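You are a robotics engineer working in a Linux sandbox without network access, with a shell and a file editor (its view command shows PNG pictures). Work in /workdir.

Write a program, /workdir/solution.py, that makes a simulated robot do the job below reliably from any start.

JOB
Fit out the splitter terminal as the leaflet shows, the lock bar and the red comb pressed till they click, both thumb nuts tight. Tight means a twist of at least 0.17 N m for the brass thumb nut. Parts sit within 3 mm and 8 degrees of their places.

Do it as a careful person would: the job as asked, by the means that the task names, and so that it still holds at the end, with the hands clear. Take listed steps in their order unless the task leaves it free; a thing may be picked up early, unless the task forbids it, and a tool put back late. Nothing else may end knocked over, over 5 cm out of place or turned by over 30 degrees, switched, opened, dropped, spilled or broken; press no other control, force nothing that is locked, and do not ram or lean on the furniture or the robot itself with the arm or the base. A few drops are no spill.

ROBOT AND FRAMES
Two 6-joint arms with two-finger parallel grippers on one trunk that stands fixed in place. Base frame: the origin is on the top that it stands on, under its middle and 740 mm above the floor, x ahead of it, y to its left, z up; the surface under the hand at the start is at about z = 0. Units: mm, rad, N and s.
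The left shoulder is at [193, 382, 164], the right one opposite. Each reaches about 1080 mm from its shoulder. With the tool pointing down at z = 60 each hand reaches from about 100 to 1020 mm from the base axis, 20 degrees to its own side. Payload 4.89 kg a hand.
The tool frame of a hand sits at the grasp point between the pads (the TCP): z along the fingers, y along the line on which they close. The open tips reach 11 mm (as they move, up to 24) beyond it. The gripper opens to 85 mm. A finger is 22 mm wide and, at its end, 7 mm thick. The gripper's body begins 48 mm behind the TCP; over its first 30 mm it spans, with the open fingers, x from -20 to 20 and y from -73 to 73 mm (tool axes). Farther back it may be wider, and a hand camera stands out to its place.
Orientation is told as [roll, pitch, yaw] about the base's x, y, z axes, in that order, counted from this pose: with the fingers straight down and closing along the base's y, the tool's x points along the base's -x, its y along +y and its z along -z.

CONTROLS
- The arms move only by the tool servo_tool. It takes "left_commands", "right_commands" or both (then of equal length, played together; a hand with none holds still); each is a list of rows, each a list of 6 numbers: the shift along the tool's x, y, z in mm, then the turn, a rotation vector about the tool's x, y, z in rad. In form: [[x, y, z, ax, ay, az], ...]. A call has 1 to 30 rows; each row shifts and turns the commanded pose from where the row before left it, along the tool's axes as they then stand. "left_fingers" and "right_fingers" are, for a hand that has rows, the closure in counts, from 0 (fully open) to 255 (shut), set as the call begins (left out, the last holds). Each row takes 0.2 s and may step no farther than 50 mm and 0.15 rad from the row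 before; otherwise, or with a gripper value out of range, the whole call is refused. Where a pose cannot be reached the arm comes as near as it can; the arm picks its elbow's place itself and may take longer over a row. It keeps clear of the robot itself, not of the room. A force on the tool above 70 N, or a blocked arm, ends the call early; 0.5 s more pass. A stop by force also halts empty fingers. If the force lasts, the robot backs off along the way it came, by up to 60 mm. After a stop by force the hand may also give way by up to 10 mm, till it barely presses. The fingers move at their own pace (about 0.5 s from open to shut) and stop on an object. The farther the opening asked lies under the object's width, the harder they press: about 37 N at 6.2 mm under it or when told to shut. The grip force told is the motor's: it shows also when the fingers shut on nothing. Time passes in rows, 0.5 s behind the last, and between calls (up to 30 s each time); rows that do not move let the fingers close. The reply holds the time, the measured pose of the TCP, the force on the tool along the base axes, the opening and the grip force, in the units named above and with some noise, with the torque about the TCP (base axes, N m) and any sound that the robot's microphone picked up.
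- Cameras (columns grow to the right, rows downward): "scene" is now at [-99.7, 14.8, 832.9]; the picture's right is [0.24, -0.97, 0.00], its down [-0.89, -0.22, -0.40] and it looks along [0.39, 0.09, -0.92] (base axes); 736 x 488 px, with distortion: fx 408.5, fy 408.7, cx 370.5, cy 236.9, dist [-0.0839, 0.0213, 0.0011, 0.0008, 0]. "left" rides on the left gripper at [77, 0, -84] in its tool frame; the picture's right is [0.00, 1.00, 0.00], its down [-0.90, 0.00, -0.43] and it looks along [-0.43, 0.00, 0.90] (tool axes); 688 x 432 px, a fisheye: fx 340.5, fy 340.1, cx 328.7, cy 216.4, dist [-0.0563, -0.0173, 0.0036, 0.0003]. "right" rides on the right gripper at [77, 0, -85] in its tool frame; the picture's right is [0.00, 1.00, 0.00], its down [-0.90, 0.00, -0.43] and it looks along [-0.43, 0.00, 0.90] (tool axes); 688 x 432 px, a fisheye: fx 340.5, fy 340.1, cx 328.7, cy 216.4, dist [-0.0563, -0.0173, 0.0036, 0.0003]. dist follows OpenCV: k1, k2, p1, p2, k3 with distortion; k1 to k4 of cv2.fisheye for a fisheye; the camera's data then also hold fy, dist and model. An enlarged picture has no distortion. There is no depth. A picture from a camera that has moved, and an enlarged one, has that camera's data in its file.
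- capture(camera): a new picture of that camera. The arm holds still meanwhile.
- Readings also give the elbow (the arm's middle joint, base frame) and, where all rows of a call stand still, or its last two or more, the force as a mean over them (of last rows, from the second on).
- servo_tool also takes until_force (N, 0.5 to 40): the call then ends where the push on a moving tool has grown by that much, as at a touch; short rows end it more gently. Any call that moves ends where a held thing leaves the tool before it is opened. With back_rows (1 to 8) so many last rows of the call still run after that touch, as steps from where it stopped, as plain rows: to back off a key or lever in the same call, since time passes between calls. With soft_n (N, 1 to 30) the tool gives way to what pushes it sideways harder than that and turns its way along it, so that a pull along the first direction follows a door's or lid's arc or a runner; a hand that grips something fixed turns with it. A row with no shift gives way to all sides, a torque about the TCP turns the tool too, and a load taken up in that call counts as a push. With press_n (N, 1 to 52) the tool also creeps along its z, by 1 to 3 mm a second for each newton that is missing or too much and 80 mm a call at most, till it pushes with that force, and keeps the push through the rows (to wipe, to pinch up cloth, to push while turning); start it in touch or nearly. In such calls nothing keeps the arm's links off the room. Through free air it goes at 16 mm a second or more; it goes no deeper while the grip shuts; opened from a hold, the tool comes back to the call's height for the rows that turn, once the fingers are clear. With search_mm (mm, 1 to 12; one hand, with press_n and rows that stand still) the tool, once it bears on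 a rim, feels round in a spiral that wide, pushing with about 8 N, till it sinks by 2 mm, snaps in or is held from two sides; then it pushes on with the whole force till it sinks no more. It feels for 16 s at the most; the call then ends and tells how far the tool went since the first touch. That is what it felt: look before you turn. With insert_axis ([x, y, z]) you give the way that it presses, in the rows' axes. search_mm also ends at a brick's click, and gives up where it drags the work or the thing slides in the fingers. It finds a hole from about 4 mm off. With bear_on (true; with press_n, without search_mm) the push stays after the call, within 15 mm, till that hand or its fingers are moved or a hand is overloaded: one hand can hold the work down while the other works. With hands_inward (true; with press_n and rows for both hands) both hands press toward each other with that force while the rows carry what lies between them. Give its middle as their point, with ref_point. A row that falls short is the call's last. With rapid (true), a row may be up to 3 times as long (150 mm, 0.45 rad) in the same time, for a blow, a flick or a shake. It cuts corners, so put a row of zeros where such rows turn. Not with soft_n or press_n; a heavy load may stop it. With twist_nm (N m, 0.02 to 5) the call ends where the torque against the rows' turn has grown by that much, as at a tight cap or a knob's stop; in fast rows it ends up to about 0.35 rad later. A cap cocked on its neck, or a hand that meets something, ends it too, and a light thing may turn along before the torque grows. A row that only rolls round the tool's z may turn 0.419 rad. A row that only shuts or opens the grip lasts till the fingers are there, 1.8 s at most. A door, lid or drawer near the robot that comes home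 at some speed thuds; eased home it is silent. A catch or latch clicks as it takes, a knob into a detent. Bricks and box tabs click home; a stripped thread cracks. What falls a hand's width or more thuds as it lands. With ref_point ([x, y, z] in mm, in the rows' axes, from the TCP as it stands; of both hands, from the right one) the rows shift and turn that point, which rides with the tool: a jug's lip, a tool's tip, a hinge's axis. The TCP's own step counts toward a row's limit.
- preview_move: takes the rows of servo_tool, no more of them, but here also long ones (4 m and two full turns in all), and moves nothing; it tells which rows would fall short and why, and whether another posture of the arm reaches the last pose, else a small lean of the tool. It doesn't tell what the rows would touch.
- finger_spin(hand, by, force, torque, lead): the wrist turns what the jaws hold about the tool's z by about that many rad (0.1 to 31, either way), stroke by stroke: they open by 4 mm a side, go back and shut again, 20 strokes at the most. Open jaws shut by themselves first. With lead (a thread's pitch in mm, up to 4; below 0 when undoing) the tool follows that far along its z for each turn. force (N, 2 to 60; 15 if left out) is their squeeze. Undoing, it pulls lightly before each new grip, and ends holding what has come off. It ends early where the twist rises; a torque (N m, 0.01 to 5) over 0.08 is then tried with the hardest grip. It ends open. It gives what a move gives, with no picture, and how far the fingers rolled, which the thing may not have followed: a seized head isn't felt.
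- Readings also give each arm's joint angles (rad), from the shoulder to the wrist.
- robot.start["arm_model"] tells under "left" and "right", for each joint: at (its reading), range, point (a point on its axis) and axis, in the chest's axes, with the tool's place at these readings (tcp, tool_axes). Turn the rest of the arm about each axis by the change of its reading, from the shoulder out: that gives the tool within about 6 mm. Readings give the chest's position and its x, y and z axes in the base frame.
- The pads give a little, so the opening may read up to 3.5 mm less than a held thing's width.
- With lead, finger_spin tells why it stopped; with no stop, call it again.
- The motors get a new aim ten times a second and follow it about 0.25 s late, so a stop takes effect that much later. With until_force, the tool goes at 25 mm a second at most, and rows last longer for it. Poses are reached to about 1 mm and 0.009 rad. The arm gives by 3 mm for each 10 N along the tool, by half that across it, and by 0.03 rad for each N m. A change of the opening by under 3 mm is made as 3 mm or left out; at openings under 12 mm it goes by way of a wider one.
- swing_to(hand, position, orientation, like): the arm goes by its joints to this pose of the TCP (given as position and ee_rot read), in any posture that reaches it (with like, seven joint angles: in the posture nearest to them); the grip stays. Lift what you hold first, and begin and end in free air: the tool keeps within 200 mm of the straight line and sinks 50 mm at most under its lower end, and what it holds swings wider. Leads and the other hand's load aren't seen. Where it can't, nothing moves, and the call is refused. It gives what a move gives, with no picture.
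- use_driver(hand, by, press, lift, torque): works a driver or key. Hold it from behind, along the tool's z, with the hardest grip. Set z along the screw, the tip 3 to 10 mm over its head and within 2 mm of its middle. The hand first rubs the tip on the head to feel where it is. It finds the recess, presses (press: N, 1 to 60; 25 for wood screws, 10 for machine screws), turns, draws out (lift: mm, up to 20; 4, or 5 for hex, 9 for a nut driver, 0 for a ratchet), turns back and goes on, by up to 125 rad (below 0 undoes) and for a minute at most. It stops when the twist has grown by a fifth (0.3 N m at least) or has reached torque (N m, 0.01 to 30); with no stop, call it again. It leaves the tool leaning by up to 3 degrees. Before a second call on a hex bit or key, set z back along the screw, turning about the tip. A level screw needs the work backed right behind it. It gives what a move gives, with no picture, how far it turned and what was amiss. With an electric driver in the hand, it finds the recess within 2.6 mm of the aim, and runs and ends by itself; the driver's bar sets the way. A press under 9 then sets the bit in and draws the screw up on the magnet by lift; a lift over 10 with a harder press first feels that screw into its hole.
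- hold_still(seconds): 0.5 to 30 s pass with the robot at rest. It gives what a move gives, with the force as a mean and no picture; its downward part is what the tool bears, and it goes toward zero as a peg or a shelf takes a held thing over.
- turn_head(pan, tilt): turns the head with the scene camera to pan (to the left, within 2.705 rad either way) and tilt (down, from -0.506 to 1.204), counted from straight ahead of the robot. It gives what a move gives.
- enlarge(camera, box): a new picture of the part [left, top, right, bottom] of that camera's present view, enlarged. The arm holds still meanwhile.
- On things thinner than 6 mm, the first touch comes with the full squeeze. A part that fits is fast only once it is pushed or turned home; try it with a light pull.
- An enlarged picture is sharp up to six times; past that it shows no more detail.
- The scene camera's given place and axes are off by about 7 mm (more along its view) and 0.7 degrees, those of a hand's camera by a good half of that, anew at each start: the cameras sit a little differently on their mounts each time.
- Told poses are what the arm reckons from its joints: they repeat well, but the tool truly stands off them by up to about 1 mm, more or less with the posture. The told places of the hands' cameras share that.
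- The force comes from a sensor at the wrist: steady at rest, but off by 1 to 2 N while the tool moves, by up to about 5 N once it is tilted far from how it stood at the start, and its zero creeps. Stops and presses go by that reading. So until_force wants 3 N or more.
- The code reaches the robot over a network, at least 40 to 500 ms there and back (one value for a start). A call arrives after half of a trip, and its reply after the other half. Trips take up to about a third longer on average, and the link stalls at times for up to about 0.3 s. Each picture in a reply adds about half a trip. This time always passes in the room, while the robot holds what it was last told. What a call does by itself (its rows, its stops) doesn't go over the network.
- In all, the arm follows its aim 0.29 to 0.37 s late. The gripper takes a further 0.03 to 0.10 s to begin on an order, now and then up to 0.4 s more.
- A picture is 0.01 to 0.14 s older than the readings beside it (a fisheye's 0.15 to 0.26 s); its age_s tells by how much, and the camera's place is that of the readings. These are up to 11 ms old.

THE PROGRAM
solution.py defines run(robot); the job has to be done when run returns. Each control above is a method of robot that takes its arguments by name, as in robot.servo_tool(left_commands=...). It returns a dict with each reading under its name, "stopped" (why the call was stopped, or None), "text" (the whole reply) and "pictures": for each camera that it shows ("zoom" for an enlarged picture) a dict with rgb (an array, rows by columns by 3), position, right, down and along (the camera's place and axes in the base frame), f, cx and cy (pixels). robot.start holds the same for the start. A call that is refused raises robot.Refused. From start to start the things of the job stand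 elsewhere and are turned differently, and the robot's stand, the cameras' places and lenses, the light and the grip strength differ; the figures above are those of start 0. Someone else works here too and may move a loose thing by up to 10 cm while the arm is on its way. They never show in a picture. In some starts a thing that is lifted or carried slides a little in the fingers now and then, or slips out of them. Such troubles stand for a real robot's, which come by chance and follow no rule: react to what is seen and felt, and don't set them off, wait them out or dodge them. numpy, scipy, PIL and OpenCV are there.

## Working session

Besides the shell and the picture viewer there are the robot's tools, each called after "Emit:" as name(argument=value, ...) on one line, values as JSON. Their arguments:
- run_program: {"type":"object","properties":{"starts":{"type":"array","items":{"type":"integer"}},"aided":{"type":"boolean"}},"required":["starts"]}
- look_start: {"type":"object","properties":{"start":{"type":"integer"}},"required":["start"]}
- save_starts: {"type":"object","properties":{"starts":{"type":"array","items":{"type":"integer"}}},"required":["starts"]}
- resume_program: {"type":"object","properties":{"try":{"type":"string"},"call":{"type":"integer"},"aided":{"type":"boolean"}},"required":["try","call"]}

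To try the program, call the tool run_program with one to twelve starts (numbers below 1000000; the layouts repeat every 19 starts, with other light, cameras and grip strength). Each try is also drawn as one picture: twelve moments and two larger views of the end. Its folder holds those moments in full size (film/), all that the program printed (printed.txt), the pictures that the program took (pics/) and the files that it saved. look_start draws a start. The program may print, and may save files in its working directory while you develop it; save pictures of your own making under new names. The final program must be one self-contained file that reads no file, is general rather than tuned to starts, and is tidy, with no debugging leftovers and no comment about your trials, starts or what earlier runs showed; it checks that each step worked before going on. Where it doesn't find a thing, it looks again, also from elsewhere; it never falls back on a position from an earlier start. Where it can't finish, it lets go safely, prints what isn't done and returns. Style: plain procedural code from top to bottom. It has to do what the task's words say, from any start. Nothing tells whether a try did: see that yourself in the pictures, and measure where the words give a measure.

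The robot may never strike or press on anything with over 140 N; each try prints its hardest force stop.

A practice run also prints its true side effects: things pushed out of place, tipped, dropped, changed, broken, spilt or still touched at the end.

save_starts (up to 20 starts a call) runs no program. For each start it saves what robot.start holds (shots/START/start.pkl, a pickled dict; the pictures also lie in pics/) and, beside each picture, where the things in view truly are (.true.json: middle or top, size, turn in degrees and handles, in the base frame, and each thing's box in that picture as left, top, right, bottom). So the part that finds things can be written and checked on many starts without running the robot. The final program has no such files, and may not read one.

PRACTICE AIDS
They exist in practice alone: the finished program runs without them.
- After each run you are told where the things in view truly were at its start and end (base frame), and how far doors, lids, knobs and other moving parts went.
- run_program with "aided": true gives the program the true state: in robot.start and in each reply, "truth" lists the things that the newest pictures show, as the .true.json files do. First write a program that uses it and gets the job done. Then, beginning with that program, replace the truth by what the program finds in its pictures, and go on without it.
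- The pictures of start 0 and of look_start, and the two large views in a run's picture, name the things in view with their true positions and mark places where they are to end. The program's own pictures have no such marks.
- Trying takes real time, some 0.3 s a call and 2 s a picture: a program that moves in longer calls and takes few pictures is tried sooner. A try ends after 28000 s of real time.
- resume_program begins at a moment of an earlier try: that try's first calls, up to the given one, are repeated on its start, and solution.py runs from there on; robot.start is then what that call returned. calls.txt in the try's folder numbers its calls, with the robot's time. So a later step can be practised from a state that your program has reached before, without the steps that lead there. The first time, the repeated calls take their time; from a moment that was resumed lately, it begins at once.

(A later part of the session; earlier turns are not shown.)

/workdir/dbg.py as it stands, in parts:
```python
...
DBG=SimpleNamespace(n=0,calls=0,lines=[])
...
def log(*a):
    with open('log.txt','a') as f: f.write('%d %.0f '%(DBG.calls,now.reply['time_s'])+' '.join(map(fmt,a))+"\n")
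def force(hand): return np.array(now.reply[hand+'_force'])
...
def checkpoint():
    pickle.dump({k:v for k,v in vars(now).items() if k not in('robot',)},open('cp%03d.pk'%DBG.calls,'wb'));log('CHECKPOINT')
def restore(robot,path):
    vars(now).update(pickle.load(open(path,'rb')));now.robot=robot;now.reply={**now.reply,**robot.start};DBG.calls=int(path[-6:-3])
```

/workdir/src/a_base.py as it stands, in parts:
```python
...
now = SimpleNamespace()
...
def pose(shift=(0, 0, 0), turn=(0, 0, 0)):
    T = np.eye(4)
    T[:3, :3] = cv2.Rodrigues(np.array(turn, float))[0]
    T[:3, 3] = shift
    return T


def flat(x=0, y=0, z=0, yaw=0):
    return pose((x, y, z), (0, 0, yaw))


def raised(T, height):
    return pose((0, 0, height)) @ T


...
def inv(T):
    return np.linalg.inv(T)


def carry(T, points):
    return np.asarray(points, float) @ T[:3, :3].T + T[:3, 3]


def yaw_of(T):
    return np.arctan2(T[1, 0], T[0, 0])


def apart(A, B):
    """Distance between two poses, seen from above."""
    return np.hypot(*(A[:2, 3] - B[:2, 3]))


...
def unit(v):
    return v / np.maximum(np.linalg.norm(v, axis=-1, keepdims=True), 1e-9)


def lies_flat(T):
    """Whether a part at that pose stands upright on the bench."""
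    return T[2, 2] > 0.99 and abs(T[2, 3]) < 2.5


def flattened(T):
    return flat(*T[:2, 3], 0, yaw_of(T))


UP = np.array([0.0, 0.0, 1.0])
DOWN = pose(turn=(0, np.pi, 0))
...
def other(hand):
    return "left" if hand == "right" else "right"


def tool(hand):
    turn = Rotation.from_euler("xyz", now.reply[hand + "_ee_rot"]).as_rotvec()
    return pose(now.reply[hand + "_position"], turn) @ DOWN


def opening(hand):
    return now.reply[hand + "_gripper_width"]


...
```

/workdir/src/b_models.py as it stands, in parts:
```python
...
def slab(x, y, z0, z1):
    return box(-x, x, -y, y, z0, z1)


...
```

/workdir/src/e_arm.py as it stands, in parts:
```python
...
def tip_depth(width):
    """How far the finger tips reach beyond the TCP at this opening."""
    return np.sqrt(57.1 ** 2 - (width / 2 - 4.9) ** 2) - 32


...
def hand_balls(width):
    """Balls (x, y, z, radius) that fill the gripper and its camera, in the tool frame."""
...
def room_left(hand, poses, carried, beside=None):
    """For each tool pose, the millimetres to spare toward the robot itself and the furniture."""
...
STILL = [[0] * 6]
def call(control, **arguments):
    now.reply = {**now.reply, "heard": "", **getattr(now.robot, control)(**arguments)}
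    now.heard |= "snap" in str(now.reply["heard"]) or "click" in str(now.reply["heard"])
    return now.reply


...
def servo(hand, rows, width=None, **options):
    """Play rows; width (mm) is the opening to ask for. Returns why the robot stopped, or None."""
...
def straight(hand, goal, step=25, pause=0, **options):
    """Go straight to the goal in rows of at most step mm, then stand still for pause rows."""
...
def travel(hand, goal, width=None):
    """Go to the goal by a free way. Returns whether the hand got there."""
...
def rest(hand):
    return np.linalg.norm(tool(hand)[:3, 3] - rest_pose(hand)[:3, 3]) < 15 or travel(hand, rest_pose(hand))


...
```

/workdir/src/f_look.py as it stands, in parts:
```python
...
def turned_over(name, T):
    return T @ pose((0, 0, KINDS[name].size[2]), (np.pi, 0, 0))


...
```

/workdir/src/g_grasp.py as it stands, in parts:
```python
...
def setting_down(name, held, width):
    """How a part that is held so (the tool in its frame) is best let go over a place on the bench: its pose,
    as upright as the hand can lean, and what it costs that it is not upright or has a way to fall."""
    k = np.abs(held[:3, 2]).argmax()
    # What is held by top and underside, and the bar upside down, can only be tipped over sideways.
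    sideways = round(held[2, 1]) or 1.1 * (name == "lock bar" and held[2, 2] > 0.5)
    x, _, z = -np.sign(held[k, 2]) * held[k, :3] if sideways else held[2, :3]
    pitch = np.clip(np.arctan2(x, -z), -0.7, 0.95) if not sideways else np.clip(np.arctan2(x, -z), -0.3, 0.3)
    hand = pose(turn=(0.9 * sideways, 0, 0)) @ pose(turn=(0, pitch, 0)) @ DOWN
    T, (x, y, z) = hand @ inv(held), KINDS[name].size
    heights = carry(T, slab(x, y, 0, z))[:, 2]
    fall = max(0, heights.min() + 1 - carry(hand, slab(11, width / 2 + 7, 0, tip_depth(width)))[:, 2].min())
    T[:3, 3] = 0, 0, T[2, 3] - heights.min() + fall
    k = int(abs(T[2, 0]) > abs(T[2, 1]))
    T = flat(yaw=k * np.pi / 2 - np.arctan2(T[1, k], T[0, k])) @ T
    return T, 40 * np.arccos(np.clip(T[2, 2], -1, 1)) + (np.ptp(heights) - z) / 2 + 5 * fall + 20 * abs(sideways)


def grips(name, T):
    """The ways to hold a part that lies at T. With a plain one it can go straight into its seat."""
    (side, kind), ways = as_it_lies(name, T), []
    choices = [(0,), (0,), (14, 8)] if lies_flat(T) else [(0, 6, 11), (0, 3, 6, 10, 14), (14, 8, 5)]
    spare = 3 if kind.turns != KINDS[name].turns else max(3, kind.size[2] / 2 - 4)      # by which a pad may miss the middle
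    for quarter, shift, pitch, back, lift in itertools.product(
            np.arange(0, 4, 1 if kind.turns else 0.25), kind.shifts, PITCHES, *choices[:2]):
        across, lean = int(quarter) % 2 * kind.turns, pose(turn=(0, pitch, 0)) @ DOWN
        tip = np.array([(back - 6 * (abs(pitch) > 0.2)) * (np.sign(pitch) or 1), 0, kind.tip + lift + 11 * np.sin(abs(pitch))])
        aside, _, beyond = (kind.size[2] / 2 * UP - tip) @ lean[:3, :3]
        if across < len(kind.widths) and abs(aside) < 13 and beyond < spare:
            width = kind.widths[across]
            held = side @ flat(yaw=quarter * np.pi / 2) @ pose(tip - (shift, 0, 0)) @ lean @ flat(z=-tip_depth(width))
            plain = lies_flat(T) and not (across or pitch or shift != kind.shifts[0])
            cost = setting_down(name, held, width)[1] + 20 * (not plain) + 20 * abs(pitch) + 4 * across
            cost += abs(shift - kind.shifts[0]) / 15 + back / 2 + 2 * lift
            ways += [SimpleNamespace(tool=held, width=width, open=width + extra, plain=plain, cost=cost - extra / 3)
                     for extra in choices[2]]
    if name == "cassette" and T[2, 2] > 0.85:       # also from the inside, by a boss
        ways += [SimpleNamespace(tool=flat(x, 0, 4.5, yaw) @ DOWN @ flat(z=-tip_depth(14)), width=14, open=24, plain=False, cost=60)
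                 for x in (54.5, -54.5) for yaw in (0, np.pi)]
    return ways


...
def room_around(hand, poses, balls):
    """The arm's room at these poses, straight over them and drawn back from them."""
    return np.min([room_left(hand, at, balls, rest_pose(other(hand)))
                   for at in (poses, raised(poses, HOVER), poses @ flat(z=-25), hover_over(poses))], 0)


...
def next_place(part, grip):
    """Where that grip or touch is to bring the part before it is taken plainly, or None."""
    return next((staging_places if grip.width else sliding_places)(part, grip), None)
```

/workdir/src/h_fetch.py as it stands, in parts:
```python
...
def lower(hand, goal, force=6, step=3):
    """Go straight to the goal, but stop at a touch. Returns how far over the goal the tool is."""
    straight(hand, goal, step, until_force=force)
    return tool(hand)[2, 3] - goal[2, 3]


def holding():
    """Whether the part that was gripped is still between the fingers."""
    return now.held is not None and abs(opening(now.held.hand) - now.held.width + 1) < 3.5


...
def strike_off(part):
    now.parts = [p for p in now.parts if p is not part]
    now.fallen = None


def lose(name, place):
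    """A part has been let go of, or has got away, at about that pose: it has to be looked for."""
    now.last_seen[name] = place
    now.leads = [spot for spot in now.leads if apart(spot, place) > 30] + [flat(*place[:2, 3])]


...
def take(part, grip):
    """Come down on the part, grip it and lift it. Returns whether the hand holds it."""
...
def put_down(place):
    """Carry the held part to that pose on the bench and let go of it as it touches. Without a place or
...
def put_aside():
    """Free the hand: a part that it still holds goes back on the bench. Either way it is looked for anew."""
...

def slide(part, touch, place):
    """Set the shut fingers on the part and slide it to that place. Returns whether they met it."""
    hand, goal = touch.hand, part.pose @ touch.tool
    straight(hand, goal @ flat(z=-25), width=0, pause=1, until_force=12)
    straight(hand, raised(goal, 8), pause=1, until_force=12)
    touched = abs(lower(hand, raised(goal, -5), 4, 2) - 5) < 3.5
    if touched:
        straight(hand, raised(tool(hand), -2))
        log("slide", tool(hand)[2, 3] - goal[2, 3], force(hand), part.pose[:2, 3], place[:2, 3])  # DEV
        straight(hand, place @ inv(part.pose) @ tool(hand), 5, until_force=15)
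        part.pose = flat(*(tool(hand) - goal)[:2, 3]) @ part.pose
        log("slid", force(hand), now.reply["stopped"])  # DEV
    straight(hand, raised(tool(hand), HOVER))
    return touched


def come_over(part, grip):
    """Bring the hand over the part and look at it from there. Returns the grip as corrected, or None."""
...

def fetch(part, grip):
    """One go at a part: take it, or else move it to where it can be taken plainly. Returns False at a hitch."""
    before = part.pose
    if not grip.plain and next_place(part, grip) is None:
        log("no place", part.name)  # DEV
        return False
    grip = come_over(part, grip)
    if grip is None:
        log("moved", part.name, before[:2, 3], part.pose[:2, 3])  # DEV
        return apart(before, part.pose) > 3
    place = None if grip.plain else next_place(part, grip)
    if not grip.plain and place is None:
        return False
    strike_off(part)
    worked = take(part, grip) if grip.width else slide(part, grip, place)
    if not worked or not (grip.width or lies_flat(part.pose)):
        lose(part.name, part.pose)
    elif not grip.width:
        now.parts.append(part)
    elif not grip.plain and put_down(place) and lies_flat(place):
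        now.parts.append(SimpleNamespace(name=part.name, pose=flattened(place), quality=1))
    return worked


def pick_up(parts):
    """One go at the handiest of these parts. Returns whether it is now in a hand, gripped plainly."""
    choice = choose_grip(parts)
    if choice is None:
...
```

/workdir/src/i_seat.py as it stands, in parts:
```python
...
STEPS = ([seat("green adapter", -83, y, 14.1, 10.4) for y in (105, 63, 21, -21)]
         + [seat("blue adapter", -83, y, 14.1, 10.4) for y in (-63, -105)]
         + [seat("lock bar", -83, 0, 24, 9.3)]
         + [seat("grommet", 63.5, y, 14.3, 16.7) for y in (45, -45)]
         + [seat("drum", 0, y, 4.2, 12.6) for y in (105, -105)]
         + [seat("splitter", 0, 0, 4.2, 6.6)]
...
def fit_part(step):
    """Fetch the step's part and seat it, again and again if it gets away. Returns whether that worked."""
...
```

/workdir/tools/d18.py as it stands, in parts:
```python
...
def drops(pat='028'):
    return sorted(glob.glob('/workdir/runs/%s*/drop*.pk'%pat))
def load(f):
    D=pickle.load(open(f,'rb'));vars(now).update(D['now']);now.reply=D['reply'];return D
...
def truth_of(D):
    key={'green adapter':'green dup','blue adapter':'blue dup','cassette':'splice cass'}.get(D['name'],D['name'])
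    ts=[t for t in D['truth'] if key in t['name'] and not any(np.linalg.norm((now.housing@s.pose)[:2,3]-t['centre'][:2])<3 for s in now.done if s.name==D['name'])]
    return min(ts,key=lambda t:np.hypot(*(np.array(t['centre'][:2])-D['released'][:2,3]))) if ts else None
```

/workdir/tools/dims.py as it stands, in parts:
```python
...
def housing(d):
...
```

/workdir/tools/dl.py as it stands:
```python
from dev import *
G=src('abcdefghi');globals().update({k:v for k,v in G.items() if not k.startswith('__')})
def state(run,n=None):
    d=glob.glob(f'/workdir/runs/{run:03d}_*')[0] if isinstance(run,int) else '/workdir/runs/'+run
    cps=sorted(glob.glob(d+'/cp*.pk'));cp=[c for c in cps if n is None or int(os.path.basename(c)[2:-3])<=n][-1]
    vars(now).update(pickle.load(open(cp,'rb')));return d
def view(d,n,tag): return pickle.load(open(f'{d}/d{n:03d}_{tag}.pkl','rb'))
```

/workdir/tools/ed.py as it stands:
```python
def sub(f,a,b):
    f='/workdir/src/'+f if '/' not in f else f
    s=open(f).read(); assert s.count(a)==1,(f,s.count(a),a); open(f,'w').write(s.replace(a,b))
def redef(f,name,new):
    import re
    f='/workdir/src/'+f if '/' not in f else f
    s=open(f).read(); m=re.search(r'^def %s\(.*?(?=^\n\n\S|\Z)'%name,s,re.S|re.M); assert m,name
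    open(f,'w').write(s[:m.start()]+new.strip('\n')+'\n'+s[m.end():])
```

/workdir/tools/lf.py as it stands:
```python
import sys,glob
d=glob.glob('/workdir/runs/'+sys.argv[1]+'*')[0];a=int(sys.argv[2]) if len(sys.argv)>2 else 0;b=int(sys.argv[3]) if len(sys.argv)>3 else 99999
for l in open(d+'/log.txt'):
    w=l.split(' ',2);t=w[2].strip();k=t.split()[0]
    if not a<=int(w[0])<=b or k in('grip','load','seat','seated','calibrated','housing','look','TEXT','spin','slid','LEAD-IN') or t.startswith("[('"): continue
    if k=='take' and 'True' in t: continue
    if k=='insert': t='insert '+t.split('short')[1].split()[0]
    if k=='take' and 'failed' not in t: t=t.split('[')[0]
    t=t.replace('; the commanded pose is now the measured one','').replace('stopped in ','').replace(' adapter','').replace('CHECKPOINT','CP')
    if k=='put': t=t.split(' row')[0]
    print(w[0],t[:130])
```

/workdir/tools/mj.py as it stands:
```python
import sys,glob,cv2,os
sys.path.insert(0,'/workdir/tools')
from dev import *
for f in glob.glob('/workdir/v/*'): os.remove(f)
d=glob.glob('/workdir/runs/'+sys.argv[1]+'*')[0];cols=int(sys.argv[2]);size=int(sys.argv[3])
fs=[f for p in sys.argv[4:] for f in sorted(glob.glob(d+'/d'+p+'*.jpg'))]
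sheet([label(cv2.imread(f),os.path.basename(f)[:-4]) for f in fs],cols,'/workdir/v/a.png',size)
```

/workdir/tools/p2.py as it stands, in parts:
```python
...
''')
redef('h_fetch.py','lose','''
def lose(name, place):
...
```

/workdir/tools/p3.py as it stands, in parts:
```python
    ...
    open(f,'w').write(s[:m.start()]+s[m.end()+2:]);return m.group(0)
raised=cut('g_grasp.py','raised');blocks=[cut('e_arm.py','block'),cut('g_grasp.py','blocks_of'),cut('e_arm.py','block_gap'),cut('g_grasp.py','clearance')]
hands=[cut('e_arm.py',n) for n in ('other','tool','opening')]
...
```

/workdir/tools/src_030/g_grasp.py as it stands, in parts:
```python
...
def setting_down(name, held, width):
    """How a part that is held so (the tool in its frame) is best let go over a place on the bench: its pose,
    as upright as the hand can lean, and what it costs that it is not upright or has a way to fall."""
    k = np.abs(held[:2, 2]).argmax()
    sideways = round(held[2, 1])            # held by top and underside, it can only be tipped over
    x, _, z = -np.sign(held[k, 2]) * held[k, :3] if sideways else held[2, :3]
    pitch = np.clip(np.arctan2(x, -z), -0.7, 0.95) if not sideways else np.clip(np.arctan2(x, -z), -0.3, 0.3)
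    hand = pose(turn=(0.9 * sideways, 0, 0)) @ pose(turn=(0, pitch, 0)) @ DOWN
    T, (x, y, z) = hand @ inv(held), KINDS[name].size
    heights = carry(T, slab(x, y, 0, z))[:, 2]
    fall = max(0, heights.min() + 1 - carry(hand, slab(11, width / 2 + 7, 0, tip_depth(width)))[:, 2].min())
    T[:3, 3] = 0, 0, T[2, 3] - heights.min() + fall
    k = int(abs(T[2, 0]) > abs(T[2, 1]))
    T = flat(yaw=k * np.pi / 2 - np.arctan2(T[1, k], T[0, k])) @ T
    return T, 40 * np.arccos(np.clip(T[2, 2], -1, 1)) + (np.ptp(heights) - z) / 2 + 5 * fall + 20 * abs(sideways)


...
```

View /workdir/v/a.png

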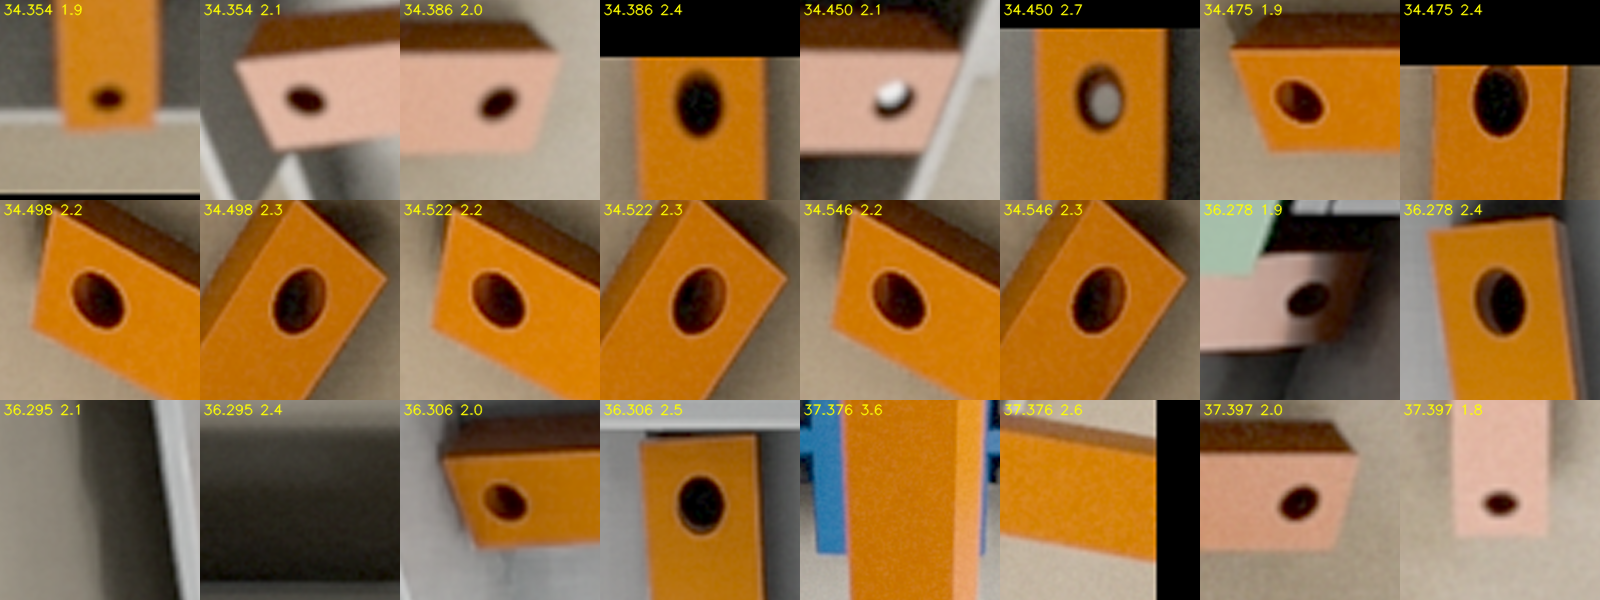

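```bash
cd /workdir/tools && cat > d31.py <<'E'
from d18 import *
n=0;keys=set()
for f in drops():
    D=load(f)
    for t in D['truth']: keys|=set(t)
    t=truth_of(D)
    if t and D['name'] in('lock bar','drum','cassette') and n<8: n+=1;print(f[-22:],{k:v for k,v in t.items() if 'box' not in k})
print(keys)
E
python d31.py; cd ..; for r in runs/02[267]* runs/030*; do grep -A0 -h "insert lock bar" $r/log.txt | sed "s/^/$(basename $r) /" | awk '{print $1,$2,"short",$12,$13,$14,$15}' | tr '\n' '|'; grep -m1 -h " touch " $r/log.txt | cut -d' ' -f3-; done | grep .; python tools/lf.py 030_start34 328 356 | cut -c1-120
```

```text
s/028_start21/drop0.pk {'name': 'routing drum', 'centre': [335.0, -11.0, 14.0], 'size': [52.0, 52.0, 20.0], 'yaw': 35.0, 'tilt': 180, 'foot_top_z': [4.0, 24.0]}
s/028_start23/drop0.pk {'name': 'cream splice cassette', 'centre': [281.0, -64.0, 25.0], 'size': [140.0, 56.0, 11.0], 'yaw': 90.0, 'tilt': 35, 'foot_top_z': [4.0, 45.0]}
s/028_start24/drop1.pk {'name': 'orange lock bar', 'centre': [282.0, 63.0, 30.0], 'size': [270.0, 12.0, 10.0], 'yaw': 8.0, 'tilt': 3, 'foot_top_z': [19.0, 41.0]}
s/028_start28/drop0.pk {'name': 'orange lock bar', 'centre': [347.0, -146.0, 34.0], 'size': [270.0, 12.0, 10.0], 'yaw': 19.0, 'tilt': 91, 'foot_top_z': [22.0, 45.0]}
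{'name', 'foot_top_z', 'size', 'yaw', 'centre', 'tilt'}
022_start19 279 short 0.41 [-0.1 0.4 0.9]|touch 0 0.06
022_start20 169 short short 1.22 [-0.4 -0.6|touch 0 0.07
022_start21 176 short 1.68 [0.9 -0.9 2.4]|touch 0 0.25
022_start22 192 short 0.92 [-1.2 1.7 9.2]|touch 0 0.41
026_start23 171 short 5.44 [-0.2 0.3 1.6]|026_start23 -- short    |026_start23 175 short 0.55 [-0.3 0.4 8.2]|touch 0 0.20
026_start24 220 short short 0.77 [-0.9 1.1|touch 0 -0.08
026_start26 195 short 0.75 [-0.7 1.9 10.|touch 0 0.23
026_start27 219 short -0.31 [-0.5 -1.5 0.|touch 0 -0.96
026_start28 159 short 0.97 [-0.3 -0.6 0.4]|touch 0 -0.05
027_start25 197 short 0.80 [-0.6 -1.5 1.4]|touch 0 -0.01
027_start29 170 short 1.55 [-0.1 -0.3 1.4]|touch 0 1.06
027_start30 184 short 0.20 [0.3 -0.5 1.1]|touch 0 0.28
027_start31 184 short 0.58 [-0.1 -0.1 1.2]|touch 0 0.48
027_start32 187 short 0.62 [-0.4 -0.3 1.1]|touch 0 0.25
027_start33 172 short 0.20 [-0.5 0.9 8.8]|touch 0 0.64
027_start34 178 short 0.97 [-0.9 -0.2 1.3]|touch 0 0.08
027_start35 208 short 1.23 [0.4 0.4 1.|touch 0 -0.18
027_start36 190 short 2.82 [-1.7 -0.1 2.1]|touch 0 3.54
030_start34 400 short 2.23 [-0.5 0.2 0.5]|030_start34 -- short    |030_start34 404 short -0.72 [-2. 0.6 7.6]|touch 0 -1.16
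030_start35 360 short 1.24 [0.2 0.6 1.3]|touch 0 -0.15
030_start36 332 short -0.32 [-1.7 -0.3 5.8]|touch 0 -1.06
030_start37 411 short 1.00 [-0.5 0.5 2.6]|touch 0 0.26
328 CP
339 FORCED DROP lock bar [-81.77 -112.4 96.99]
354 fallen lock bar 3 0.82 [-91.85 -94.6 25.34] tilt 0.16 off 20.70
354 choice right 12 26 9.69 lean 0.16 0 0
```

```bash
cd /workdir && python tools/mj.py 030_start34 4 480 354 397 401 441 2>&1 | tail -1; ls runs/030_start34 | grep -E "^d(3[3-9]|4[0-4]).*jpg" | tr '\n' ' '; grep -A14 -E "^#(458) " runs/031_start34/texts.txt | grep -E "^#|right_force|right_position|stopped|heard"
```

```text
d331_look.jpg d336_grip.jpg d354_fallen0.jpg d354_fallen1.jpg d354_fallen2.jpg d369_look.jpg d374_grip.jpg d386_fallen0.jpg d386_fallen1.jpg d386_fallen2.jpg d394_grip.jpg d398_load.jpg d402_load.jpg d441_seated.jpg d444_look.jpg d449_grip.jpg #458 servo_tool {'right_commands': (4, array([-27.84,   1.21, -57.62,   0.  ,   0.  ,  -0.  ])), 'until_force': 25}
right_position: [250.1, -65.8, 117.8]
right_force: [-0.3, 0.5, -0.7]
```

```bash
cd /workdir && python tools/ls.py 026_start27 x | head -9 | cut -c1-260; python tools/lf.py 026_start27 170 225 | cut -c1-140; cat > solution.py <<'E'
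def run(robot):
    r = robot.capture(camera="scene")
    for t in r["truth"]:
        if "bar" in t["name"] or "adapter" in t["name"]:
            print(t["name"], t["centre"], t["yaw"], t.get("tilt"))
E
```

```text
== 026_start27
  set 0 by_edges_{'splitter'}
  g1 38 i0.1
  g2 55 i-0.3
  g3 73 pd0.9 i-0.1
  g4 104 pd-0.0 i0.1
  b1 134 pd0.9 i9.4 i9.3 S-0.5
  b2 170 moved_blue_adapter pd-0.5 i0.1
  bar 205 i-0.3 press46N press50N FAILED_lock_bar
170 CP
174 moved blue [294.98 448.84] [299.41 453.39]
182 take blue right False short 0.50 width 27.10 42.70 
186 put down [313.7 379.94] -0.52
202 insert 0.15
205 CP
219 insert -0.31
223 touch 0 -0.96
224 press -1.26 [-3.5 -3.7 21. ] False
225 press -1.46 [-6.3 -6.3 35.6] False
```

Emit:
resume_program(try="030_start34", call=441, aided=true)

```text
start 34: the program ran to its end; ended at 1024 s after 1 calls; force stops 0; side effects: none; picture: runs/032_start34/film.png
truly, at the start (base frame, mm): black splitter block middle [150.0, 162.0, 7.0], turned 117.0 degrees; green duplex adapter middle [254.0, 270.0, 5.0], turned 89.0 degrees; green duplex adapter middle [154.0, 56.0, 5.0], turned -151.0 degrees; green duplex adapter middle [488.0, 305.0, 5.0], turned 162.0 degrees; green duplex adapter middle [278.0, 168.0, 5.0], turned -73.0 degrees; blue duplex adapter middle [354.0, 136.0, 5.0], turned -4.0 degrees; blue duplex adapter middle [370.0, 190.0, 5.0], turned 119.0 degrees; routing drum middle [484.0, 197.0, 10.0], turned -170.0 degrees; cable grommet middle [296.0, 357.0, 8.0], turned -41.0 degrees; tray spacer middle [139.0, -93.0, 9.0], turned 48.0 degrees; routing drum middle [389.0, 368.0, 10.0], turned -127.0 degrees; cable grommet middle [404.0, 115.0, 8.0], turned 2.0 degrees; tray spacer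 middle [417.0, -490.0, 9.0], turned -75.0 degrees; cream splice cassette middle [229.0, -360.0, 6.0], turned 75.0 degrees; clear cassette cover middle [356.0, -344.0, 8.0], turned -88.0 degrees; orange lock bar middle [454.0, -35.0, 5.0], turned -90.0 degrees
truly, at the end (base frame, mm): black splitter block middle [150.0, 162.0, 7.0], turned 117.0 degrees; green duplex adapter middle [252.0, -49.0, 19.0], turned 90.0 degrees; green duplex adapter middle [252.0, 35.0, 19.0], turned 90.0 degrees; green duplex adapter middle [252.0, -7.0, 19.0], turned 90.0 degrees; green duplex adapter middle [252.0, -91.0, 19.0], turned -90.0 degrees; blue duplex adapter middle [252.0, -175.0, 19.0], turned 90.0 degrees; blue duplex adapter middle [252.0, -133.0, 19.0], turned 90.0 degrees; routing drum middle [484.0, 197.0, 10.0], turned -170.0 degrees; cable grommet middle [296.0, 357.0, 8.0], turned -41.0 degrees; tray spacer middle [139.0, -93.0, 9.0], turned 48.0 degrees; routing drum middle [389.0, 368.0, 10.0], turned -127.0 degrees; cable grommet middle [404.0, 115.0, 8.0], turned 2.0 degrees; cream splice cassette middle [229.0, -360.0, 6.0], turned 75.0 degrees; clear cassette cover middle [356.0, -344.0, 8.0], turned -88.0 degrees; orange lock bar middle [253.0, -70.0, 29.0], turned 90.0 degrees; brass thumb nut middle [158.0, -142.0, 9.0], turned -36.0 degrees
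green duplex adapter [252.0, -49.0, 19.0] 90.0 0
green duplex adapter [252.0, 35.0, 19.0] 90.0 0
green duplex adapter [252.0, -7.0, 19.0] 90.0 0
green duplex adapter [252.0, -91.0, 19.0] -90.0 0
blue duplex adapter [252.0, -175.0, 19.0] 90.0 0
blue duplex adapter [252.0, -133.0, 19.0] 90.0 0
orange lock bar [253.0, -70.0, 29.0] 90.0 180
```

```bash
cd /workdir && awk '$1>=205 && $1<=260' runs/026_start27/log.txt | cut -c1-170 | head -24; grep -n -i -E "heard|sound" runs/026_start27/texts.txt | head; python - <<'E'
import json,glob,collections
c=collections.Counter()
for f in glob.glob('/workdir/shots/*/pics/*scene.true.json'):
    d=json.load(open(f)); d=d if isinstance(d,list) else d.get('things',d)
    for t in d: c[(t['name'],t.get('tilt'))]+=1
print(c)
E
```

```text
205 421 seat [-0.01 0.18 0.07 -0.15 0.21 0.62]
205 421 seated [0.57 -0.07 0.75 1.02 3.96 2.03] 0.85
205 421 CHECKPOINT
208 430 look lock bar 0.94 0.94
212 438 take lock bar right True short 0.10 width 11.90 38.60 [-0.2 -0.2 0.7]
213 438 grip [-0.07 0.05 0.05 -0. 0.29 1.35] 0.97
217 444 load [0.1 -0.01 0.01 0.01 0.05 -1.53] 0.97 [0.1, 0.0, 0.0, 0.97] [0.1, -0.5, 0.3, 0.97] [0.1, 0.0, 0.1, 0.97] [0.1, -0.6, 9.6, 0.97]
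217 444 seat [-0.38 -0.47 0.5 -0.52 0.13 1. ]
219 449 TEXT ['heard: snap']
219 449 insert lock bar miss [0.02 -0.46 -3.66] short -0.31 [-0.5 -1.5 0. ] stopped in row 8 (right hand)
223 457 touch 0 -0.96
224 460 press -1.26 [-3.5 -3.7 21. ] False
225 462 press -1.46 [-6.3 -6.3 35.6] False
226 464 press -1.46 [-7.9 -7.8 43.7] False
230 472 touch 110 -0.99
231 475 press -1.29 [-2.7 -4.3 18.9] False
232 477 press -1.49 [-5. -7.5 32. ] False
233 479 press -1.49 [-6.1 -9.3 39.9] False
237 488 touch -110 -1.23
238 491 press -1.53 [-4.4 -3. 21.8] False
239 493 press -1.73 [-8.5 -5.3 37.3] False
240 495 press -1.73 [-10.2 -6.6 46.2] False
244 503 touch 0 -1.26
245 506 press -1.56 [-4.5 -4.8 24. ] False
3967:heard: snap
Counter({('green duplex adapter', 0): 91, ('blue duplex adapter', 0): 46, ('routing drum', 0): 46, ('tray spacer', 0): 46, ('cable grommet', 0): 43, ('black splitter block', 0): 23, ('cream splice cassette', 0): 23, ('clear cassette cover', 0): 23, ('orange lock bar', 0): 23, ('brass thumb nut', 0): 4})
```

```bash
cd /workdir && cat > exp.py <<'E'
def bar():
    t=[t for t in call('capture',camera='scene')['truth'] if 'lock bar' in t['name']][0]
    return np.array(t['centre']),np.radians(t['yaw']),t['tilt']
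def run(robot):
    restore(robot,'/workdir/runs/030_start34/cp441.pk');DBG.calls=475;now.held=None;now.leads=[];hand='left'
    rest('right');c0,yaw0,_=bar();print('start',c0,_)
    for roll,tip,fall,ease in [(1.0,3,1,5)]*2+[(1.0,3,10,5)]*3+[(1.0,3,20,5)]*3+[(0.6,3,1,14)]*3+[(0.6,3,10,14)]*3+[(1.05,7,0,14)]*3+[(0.8,4,5,20)]*3:
        c,yaw,tilt=bar();w=10 if 45<tilt<135 else 12
        yaw+=np.pi*round((yaw0-yaw)/np.pi);T=flat(*c[:2],0,yaw);held=flat(0,0,tip+(w==10)*2*(tip>5))@DOWN@flat(z=-tip_depth(w))
        opts=[(room_around(hand,np.array([T@flat(yaw=a)@held,flat(*c0[:2],8,yaw0+a)@pose(turn=(s*roll,0,0))@held]),hand_balls(26)).min(),a,s) for a in (0,np.pi) for s in (1,-1)]
        room,a,s=max(opts);g=T@flat(yaw=a)@held
        travel(hand,raised(g,60),28);straight(hand,raised(g,10),pause=1);lower(hand,g,8,5);servo(hand,STILL,w-7);straight(hand,raised(g,60))
        r=flat(*c0[:2],0,yaw0+a)@pose(turn=(s*roll,0,0))@held
        r=raised(r,fall-carry(r,slab(11,w/2+7,0,tip_depth(w)))[:,2].min())
        travel(hand,raised(r,50));straight(hand,raised(r,8),pause=1);sh=lower(hand,r,4)
        servo(hand,STILL*2,w+ease);straight(hand,tool(hand)@flat(z=-25),5);servo(hand,STILL,28);straight(hand,raised(tool(hand),60))
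        c2,_,t2=bar();print(roll,tip,fall,ease,'s',s,a>1,'room %.0f short %.1f'%(room,sh),'tilt',tilt,'->',t2,'moved on %.0f'%((c2-c0)[:2]@unit(r[:2,2])),now.reply['heard'])
E
./mk
```

```text
(no output)
```

Emit:
resume_program(try="031_start34", call=34, aided=true)

```text
start 34: the program crashed; ended at 199 s after 99 calls; force stops 1, the hardest at 74 N; side effects: none; picture: runs/033_start34/film.png
truly, at the start (base frame, mm): black splitter block middle [150.0, 162.0, 7.0], turned 117.0 degrees; green duplex adapter middle [254.0, 270.0, 5.0], turned 89.0 degrees; green duplex adapter middle [154.0, 56.0, 5.0], turned -151.0 degrees; green duplex adapter middle [488.0, 305.0, 5.0], turned 162.0 degrees; green duplex adapter middle [278.0, 168.0, 5.0], turned -73.0 degrees; blue duplex adapter middle [354.0, 136.0, 5.0], turned -4.0 degrees; blue duplex adapter middle [370.0, 190.0, 5.0], turned 119.0 degrees; routing drum middle [484.0, 197.0, 10.0], turned -170.0 degrees; cable grommet middle [296.0, 357.0, 8.0], turned -41.0 degrees; tray spacer middle [139.0, -93.0, 9.0], turned 48.0 degrees; routing drum middle [389.0, 368.0, 10.0], turned -127.0 degrees; cable grommet middle [404.0, 115.0, 8.0], turned 2.0 degrees; tray spacer middle [417.0, -490.0, 9.0], turned -75.0 degrees; cream splice cassette middle [229.0, -360.0, 6.0], turned 75.0 degrees; clear cassette cover middle [356.0, -344.0, 8.0], turned -88.0 degrees; orange lock bar middle [454.0, -35.0, 5.0], turned -90.0 degrees
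truly, at the end (base frame, mm): 
start [454. -35.   5.] 0
1.0 3 1 5 s -1 True room 6 short 20.1 tilt 0 -> 0 moved on 4 
1.0 3 1 5 s -1 True room 6 short 20.2 tilt 0 -> 180 moved on 23 
1.0 3 10 5 s -1 True room 6 short 10.8 tilt 180 -> 0 moved on 31 
1.0 3 10 5 s -1 True room 2 short 10.3 tilt 0 -> 0 moved on 0 
1.0 3 10 5 s -1 True room 6 short 10.4 tilt 0 -> 180 moved on 25 
1.0 3 20 5 s -1 True room 6 short 1.5 tilt 180 -> 0 moved on 24 
Traceback (most recent call last):
  File "solution.py", line 1952, in run
    c2,_,t2=bar();print(roll,tip,fall,ease,'s',s,a>1,'room %.0f short %.1f'%(room,sh),'tilt',tilt,'->',t2,'moved on %.0f'%((c2-c0)[:2]@unit(r[:2,2])),now.reply['heard'])
            ~~~^^
  File "solution.py", line 1937, in bar
    t=[t for t in call('capture',camera='scene')['truth'] if 'lock bar' in t['name']][0]
      ~~~~~~~~~~~~~~~~~~~~~~~~~~~~~~~~~~~~~~~~~~~~~~~~~~~~~~~~~~~~~~~~~~~~~~~~~~~~~~~^^^
IndexError: list index out of range
```

Emit:
resume_program(try="031_start34", call=475, aided=true)

```text
start 34: the program crashed; ended at 1154 s after 16 calls; force stops 0; side effects: none; picture: runs/034_start34/film.png
truly, at the start (base frame, mm): black splitter block middle [150.0, 162.0, 7.0], turned 117.0 degrees; green duplex adapter middle [254.0, 270.0, 5.0], turned 89.0 degrees; green duplex adapter middle [154.0, 56.0, 5.0], turned -151.0 degrees; green duplex adapter middle [488.0, 305.0, 5.0], turned 162.0 degrees; green duplex adapter middle [278.0, 168.0, 5.0], turned -73.0 degrees; blue duplex adapter middle [354.0, 136.0, 5.0], turned -4.0 degrees; blue duplex adapter middle [370.0, 190.0, 5.0], turned 119.0 degrees; routing drum middle [484.0, 197.0, 10.0], turned -170.0 degrees; cable grommet middle [296.0, 357.0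, 8.0], turned -41.0 degrees; tray spacer middle [139.0, -93.0, 9.0], turned 48.0 degrees; routing drum middle [389.0, 368.0, 10.0], turned -127.0 degrees; cable grommet middle [404.0, 115.0, 8.0], turned 2.0 degrees; tray spacer middle [417.0, -490.0, 9.0], turned -75.0 degrees; cream splice cassette middle [229.0, -360.0, 6.0], turned 75.0 degrees; clear cassette cover middle [356.0, -344.0, 8.0], turned -88.0 degrees; orange lock bar middle [454.0, -35.0, 5.0], turned -90.0 degrees
truly, at the end (base frame, mm): 
start [228. 255.   5.] 180
Traceback (most recent call last):
  File "solution.py", line 1952, in run
    c2,_,t2=bar();print(roll,tip,fall,ease,'s',s,a>1,'room %.0f short %.1f'%(room,sh),'tilt',tilt,'->',t2,'moved on %.0f'%((c2-c0)[:2]@unit(r[:2,2])),now.reply['heard'])
            ~~~^^
  File "solution.py", line 1937, in bar
    t=[t for t in call('capture',camera='scene')['truth'] if 'lock bar' in t['name']][0]
      ~~~~~~~~~~~~~~~~~~~~~~~~~~~~~~~~~~~~~~~~~~~~~~~~~~~~~~~~~~~~~~~~~~~~~~~~~~~~~~~^^^
IndexError: list index out of range
```

```bash
cd /workdir && cat > tools/p4.py <<'E'
import sys,re; sys.path.insert(0,'/workdir/tools')
from ed import *
sub('g_grasp.py','''    k = np.abs(held[:3, 2]).argmax()
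    # What is held by top and underside, and the bar upside down, can only be tipped over sideways.
    sideways = round(held[2, 1]) or 1.1 * (name == "lock bar" and held[2, 2] > 0.5)
''','''    k = np.abs(held[:2, 2]).argmax()
    sideways = round(held[2, 1])            # held by top and underside, it can only be tipped over
''')
sub('g_grasp.py','''def grips(name, T):
''','''def bar_roll(name, held):
    """From which side the lock bar is held (the tool in its frame), in quarter turns from its top."""
    return round(np.arctan2(held[1, 2], -held[2, 2]) / (np.pi / 2)) if name == "lock bar" else 0


def grips(name, T):
''')
sub('g_grasp.py','''            cost = setting_down(name, held, width)[1] + 20 * (not plain) + 20 * abs(pitch) + 4 * across
            cost += abs(shift - kind.shifts[0]) / 15 + back / 2 + 2 * lift
''','''            cost = 20 if bar_roll(name, held) else setting_down(name, held, width)[1]
            cost += 20 * (not plain) + 20 * abs(pitch) + 4 * across
            cost += abs(shift - kind.shifts[0]) / 15 + back / 2 + 2 * lift
''')
sub('h_fetch.py','''def slide(part, touch, place):
''','''def hand_over():
    """Pass the lock bar to the other hand, which takes it a quarter turn nearer to its top.
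    Returns whether that worked."""
    giver, taker, old = now.held.hand, other(now.held.hand), inv(now.held.pose)
    roll, x = bar_roll("lock bar", old), carry(old, UP * tip_depth(12))[0]
    step, width, balls = np.sign(roll), 12 if roll % 2 else 10, hand_balls(36)
    side = flat(x - np.copysign(115, x), 0, 5) @ pose(turn=((roll - step) * np.pi / 2, 0, 0))
    holds = [side @ flat(0, 0, -3.5, yaw) @ DOWN @ flat(z=-tip_depth(width)) for yaw in (0, np.pi)]
    places = [flat(ahead, aside, 170, k * np.pi / 4) @ pose(turn=((step / 2 - roll) * np.pi / 2, 0, 0))
              for ahead in (300, 360) for aside in (0, -90, 90) for k in range(8)]

    def room(place, new):
        return min(room_left(hand, [place @ mine, place @ mine @ flat(z=-60)], balls, place @ theirs).min()
                   for hand, mine, theirs in ((giver, old, new), (taker, new, old)))

    place, new = max(itertools.product(places, holds), key=lambda option: room(*option))
    log("hand over", roll, room(place, new), place[:3, 3], yaw_of(place))  # DEV
    if room(place, new) < 0 or not (travel(giver, place @ old) and holding()):
        return False
    if travel(taker, place @ new @ flat(z=-60), 36):
        if not straight(taker, tool(giver) @ now.held.pose @ new, 5, pause=1, until_force=10):
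            servo(taker, STILL, 0)
        if abs(opening(taker) - width + 1) < 3.5:
            now.held = SimpleNamespace(name="lock bar", hand=taker, pose=inv(new), gripped=inv(new), width=width)
    log("handed", opening(taker), force(taker), force(giver))  # DEV
    free = other(now.held.hand)
    servo(free, STILL, 36)
    straight(free, tool(free) @ flat(z=-60), 10)
    return rest(free) and free == giver and holding()


def slide(part, touch, place):
''')
redef('h_fetch.py','fetch','''
def fetch(part, grip):
    """One go at a part: take it, or else move it to where it can be taken plainly. Returns False at a hitch."""
    before, roll = part.pose, abs(bar_roll(part.name, grip.tool)) if grip.width else 0
    if not (grip.plain or roll) and next_place(part, grip) is None:
        log("no place", part.name)  # DEV
        return False
    grip = come_over(part, grip)
    if grip is None:
        log("moved", part.name, before[:2, 3], part.pose[:2, 3])  # DEV
        return apart(before, part.pose) > 3
    place = None if grip.plain or roll else next_place(part, grip)
    if place is None and not (grip.plain or roll):
        return False
    strike_off(part)
    worked = take(part, grip) if grip.width else slide(part, grip, place)
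    if not worked or not (grip.width or lies_flat(part.pose)):
        lose(part.name, part.pose)
    elif not grip.width:
        now.parts.append(part)
    elif roll:
        worked = all(hand_over() for _ in range(roll))
        put_aside()
    elif not grip.plain and put_down(place) and lies_flat(place):
        now.parts.append(SimpleNamespace(name=part.name, pose=flattened(place), quality=1))
    return worked
''')
E
python tools/p4.py; cat > tools/exp_case.py <<'E'
CASES={34:('030_start34/cp441.pk',441,6,(-83,0)),35:('030_start35/cp661.pk',701,14,(-40,12)),37:('030_start37/cp653.pk',711,12,(16,72))}
def run(robot):
    for k,(cp,n,i,at) in CASES.items():
        if abs(float(open('/workdir/runs/'+cp[:11]+'/calls.txt').read().split('\n')[n-1].split()[1])-robot.start['time_s'])<1.5: break
    else: print('no case',robot.start['time_s']);return
    restore(robot,'/workdir/runs/'+cp);DBG.calls=n
    now.done=now.done[:i];now.wanted=[s.name for s in STEPS[i:]];step=STEPS[i];now.last_seen={}
    T=now.housing@flat(*at)
    if k==34: T=turned_over(step.name,now.housing@step.pose)
    else: now.parts=[p for p in now.parts if p.name!=step.name or (k==37 and (inv(now.housing)@p.pose)[0,3]<0)]
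    global locate
    _locate=locate
    def locate(name):
        if not hasattr(DBG,'first'): DBG.first=1;lose(name,T)
        if DBG.calls>n+260: return []
        return _locate(name)
    for step in STEPS[i:i+(2 if k==37 else 1)]:
        if not fit_part(step): log('FAILED',step.name);print('FAILED',len(now.done),step.name);break
        now.done.append(step);now.wanted.remove(step.name);checkpoint()
    else: print('DONE')
E
cp tools/exp_case.py exp.py; ./mk
```

```text
(no output)
```

Emit:
resume_program(try="030_start34", call=441)

```text
start 34: the program ran to its end; ended at 1203 s after 68 calls; force stops 0; side effects: none; picture: runs/035_start34/film.png
truly, at the start (base frame, mm): black splitter block middle [150.0, 162.0, 7.0], turned 117.0 degrees; green duplex adapter middle [254.0, 270.0, 5.0], turned 89.0 degrees; green duplex adapter middle [154.0, 56.0, 5.0], turned -151.0 degrees; green duplex adapter middle [488.0, 305.0, 5.0], turned 162.0 degrees; green duplex adapter middle [278.0, 168.0, 5.0], turned -73.0 degrees; blue duplex adapter middle [354.0, 136.0, 5.0], turned -4.0 degrees; blue duplex adapter middle [370.0, 190.0, 5.0], turned 119.0 degrees; routing drum middle [484.0, 197.0, 10.0], turned -170.0 degrees; cable grommet middle [296.0, 357.0, 8.0], turned -41.0 degrees; tray spacer middle [139.0, -93.0, 9.0], turned 48.0 degrees; routing drum middle [389.0, 368.0, 10.0], turned -127.0 degrees; cable grommet middle [404.0, 115.0, 8.0], turned 2.0 degrees; tray spacer middle [417.0, -490.0, 9.0], turned -75.0 degrees; cream splice cassette middle [229.0, -360.0, 6.0], turned 75.0 degrees; clear cassette cover middle [356.0, -344.0, 8.0], turned -88.0 degrees; orange lock bar middle [454.0, -35.0, 5.0], turned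 -90.0 degrees
truly, at the end (base frame, mm): black splitter block middle [150.0, 162.0, 7.0], turned 117.0 degrees; green duplex adapter middle [252.0, -49.0, 19.0], turned 90.0 degrees; green duplex adapter middle [252.0, 35.0, 19.0], turned 90.0 degrees; green duplex adapter middle [252.0, -7.0, 19.0], turned 90.0 degrees; green duplex adapter middle [252.0, -91.0, 19.0], turned -90.0 degrees; blue duplex adapter middle [252.0, -175.0, 19.0], turned 90.0 degrees; blue duplex adapter middle [252.0, -133.0, 19.0], turned 90.0 degrees; routing drum middle [484.0, 197.0, 10.0], turned -170.0 degrees; cable grommet middle [296.0, 357.0, 8.0], turned -41.0 degrees; tray spacer middle [139.0, -93.0, 9.0], turned 48.0 degrees; routing drum middle [389.0, 368.0, 10.0], turned -127.0 degrees; cable grommet middle [404.0, 115.0, 8.0], turned 2.0 degrees; cream splice cassette middle [229.0, -360.0, 6.0], turned 75.0 degrees; clear cassette cover middle [356.0, -344.0, 8.0], turned -88.0 degrees; orange lock bar middle [252.0, -70.0, 29.0], turned -90.0 degrees; brass thumb nut middle [158.0, -142.0, 9.0], turned -36.0 degrees
DONE
```

```bash
cd /workdir && cut -c1-150 runs/035_start34/log.txt | grep -v -E " (load|seat|grip) "
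```

```text
450 1037 fallen lock bar 3 0.85 [-82.39 0.35 24.73] tilt 0.02 off 0.71
450 1037 choice right 12.00 26.00 32.38 lean 0.02 0 0
456 1068 take lock bar right False short 0.42 width 12.00 51.00 [-0.8 0.1 0.5]
457 1071 hand over 2 42.57 [300. 0. 170.] -0.79
461 1087 handed 10.10 [2.1 2.3 -0.2] [-1.2 -1.1 0.9]
464 1094 hand over 1 42.48 [360. 0. 170.] 1.57
469 1111 handed 12.00 [-0.2 -0.2 0.1] [0.5 1.2 0. ]
475 1126 put down [444.35 -19.81] 0.11 True stopped in row 23 (right hand)
486 1143 fallen lock bar 3 0.89 [109.57 48.99 0.99] tilt 0.00 off 1.37
492 1174 take lock bar right True short 1.33 width 12.00 33.30 [-0.8 0.1 0.6]
499 1188 insert lock bar miss [-0.21 -0.18 0.47] short 1.43 [-1.4 -1.5 2.7] stopped in row 8 (right hand)
503 1196 touch 0 0.14
504 1198 TEXT ['heard: snap']
504 1198 press -1.66 [-4. -2.7 17.8] True
509 1203 seated [-1.56 0.4 0.24 -0.35 1.28 -1.72] 0.73
509 1203 CHECKPOINT
```

Emit:
resume_program(try="030_start35", call=701)

```text
start 35: the program ran to its end; ended at 1909 s after 37 calls; force stops 0; side effects: none; picture: runs/036_start35/film.png
truly, at the start (base frame, mm): black splitter block middle [346.0, 282.0, 7.0], turned -128.0 degrees; green duplex adapter middle [237.0, 80.0, 5.0], turned 76.0 degrees; green duplex adapter middle [424.0, 173.0, 5.0], turned -122.0 degrees; green duplex adapter middle [451.0, 7.0, 5.0], turned 32.0 degrees; green duplex adapter middle [279.0, 395.0, 5.0], turned -71.0 degrees; blue duplex adapter middle [97.0, -44.0, 5.0], turned -155.0 degrees; blue duplex adapter middle [652.0, 190.0, 5.0], turned -69.0 degrees; routing drum middle [348.0, 169.0, 10.0], turned -42.0 degrees; tray spacer middle [568.0, -440.0, 9.0], turned -12.0 degrees; routing drum middle [115.0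, 142.0, 10.0], turned -140.0 degrees; cable grommet middle [362.0, 390.0, 8.0], turned 31.0 degrees; tray spacer middle [239.0, -564.0, 9.0], turned 31.0 degrees; cream splice cassette middle [214.0, -368.0, 6.0], turned -105.0 degrees; clear cassette cover middle [322.0, -385.0, 8.0], turned -97.0 degrees; orange lock bar middle [433.0, -195.0, 5.0], turned -96.0 degrees; brass thumb nut middle [395.0, -389.0, 9.0], turned 92.0 degrees
truly, at the end (base frame, mm): black splitter block middle [335.0, -120.0, 11.0], turned 90.0 degrees; green duplex adapter middle [252.0, -15.0, 19.0], turned 91.0 degrees; green duplex adapter middle [252.0, -57.0, 19.0], turned -90.0 degrees; green duplex adapter middle [252.0, -99.0, 19.0], turned 90.0 degrees; green duplex adapter middle [252.0, -141.0, 19.0], turned 90.0 degrees; blue duplex adapter middle [252.0, -225.0, 19.0], turned -90.0 degrees; blue duplex adapter middle [252.0, -183.0, 19.0], turned 90.0 degrees; routing drum middle [335.0, -15.0, 14.0], turned -36.0 degrees; cable grommet middle [398.0, -165.0, 22.0], turned 90.0 degrees; tray spacer middle [335.0, -178.0, 13.0], turned -125.0 degrees; routing drum middle [335.0, -225.0, 14.0], turned -56.0 degrees; cable grommet middle [399.0, -75.0, 22.0], turned 90.0 degrees; cream splice cassette middle [335.0, -120.0, 28.0], turned -90.0 degrees; clear cassette cover middle [322.0, -385.0, 8.0], turned -97.0 degrees; orange lock bar middle [252.0, -120.0, 29.0], turned -90.0 degrees; brass thumb nut middle [395.0, -389.0, 9.0], turned 92.0 degrees
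DONE
```

Emit:
resume_program(try="030_start37", call=711)

```text
start 37: the program ran to its end; ended at 1979 s after 103 calls; force stops 0; side effects: none; picture: runs/037_start37/film.png
truly, at the start (base frame, mm): black splitter block middle [257.0, 135.0, 7.0], turned -171.0 degrees; green duplex adapter middle [146.0, 64.0, 5.0], turned -21.0 degrees; green duplex adapter middle [440.0, 288.0, 5.0], turned 138.0 degrees; green duplex adapter middle [373.0, 143.0, 5.0], turned -20.0 degrees; green duplex adapter middle [226.0, 410.0, 5.0], turned -40.0 degrees; blue duplex adapter middle [534.0, 159.0, 5.0], turned 170.0 degrees; blue duplex adapter middle [137.0, -63.0, 5.0], turned -124.0 degrees; routing drum middle [526.0, 267.0, 10.0], turned 156.0 degrees; cable grommet middle [226.0, 60.0, 8.0], turned 64.0 degrees; tray spacer middle [464.0, -400.0, 9.0], turned -160.0 degrees; routing drum middle [301.0, 282.0, 10.0], turned 51.0 degrees; cable grommet middle [431.0, 381.0, 8.0], turned -141.0 degrees; tray spacer middle [194.0, -357.0, 9.0], turned 77.0 degrees; cream splice cassette middle [229.0, -528.0, 6.0], turned 35.0 degrees; clear cassette cover middle [331.0, -369.0, 8.0], turned -92.0 degrees; orange lock bar middle [411.0, -129.0, 5.0], turned -89.0 degrees
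truly, at the end (base frame, mm): black splitter block middle [335.0, -120.0, 11.0], turned 90.0 degrees; green duplex adapter middle [252.0, -100.0, 19.0], turned -90.0 degrees; green duplex adapter middle [252.0, -57.0, 19.0], turned 90.0 degrees; green duplex adapter middle [252.0, -15.0, 19.0], turned 90.0 degrees; green duplex adapter middle [252.0, -141.0, 19.0], turned -90.0 degrees; blue duplex adapter middle [252.0, -183.0, 19.0], turned 90.0 degrees; blue duplex adapter middle [252.0, -225.0, 19.0], turned 90.0 degrees; routing drum middle [334.0, -225.0, 14.0], turned -118.0 degrees; cable grommet middle [399.0, -165.0, 22.0], turned -90.0 degrees; tray spacer middle [335.0, -62.0, 13.0], turned 20.0 degrees; routing drum middle [335.0, -15.0, 14.0], turned -127.0 degrees; cable grommet middle [399.0, -75.0, 22.0], turned -90.0 degrees; tray spacer middle [335.0, -178.0, 13.0], turned -102.0 degrees; cream splice cassette middle [229.0, -528.0, 6.0], turned 35.0 degrees; clear cassette cover middle [331.0, -369.0, 8.0], turned -92.0 degrees; orange lock bar middle [252.0, -120.0, 29.0], turned 90.0 degrees
DONE
```

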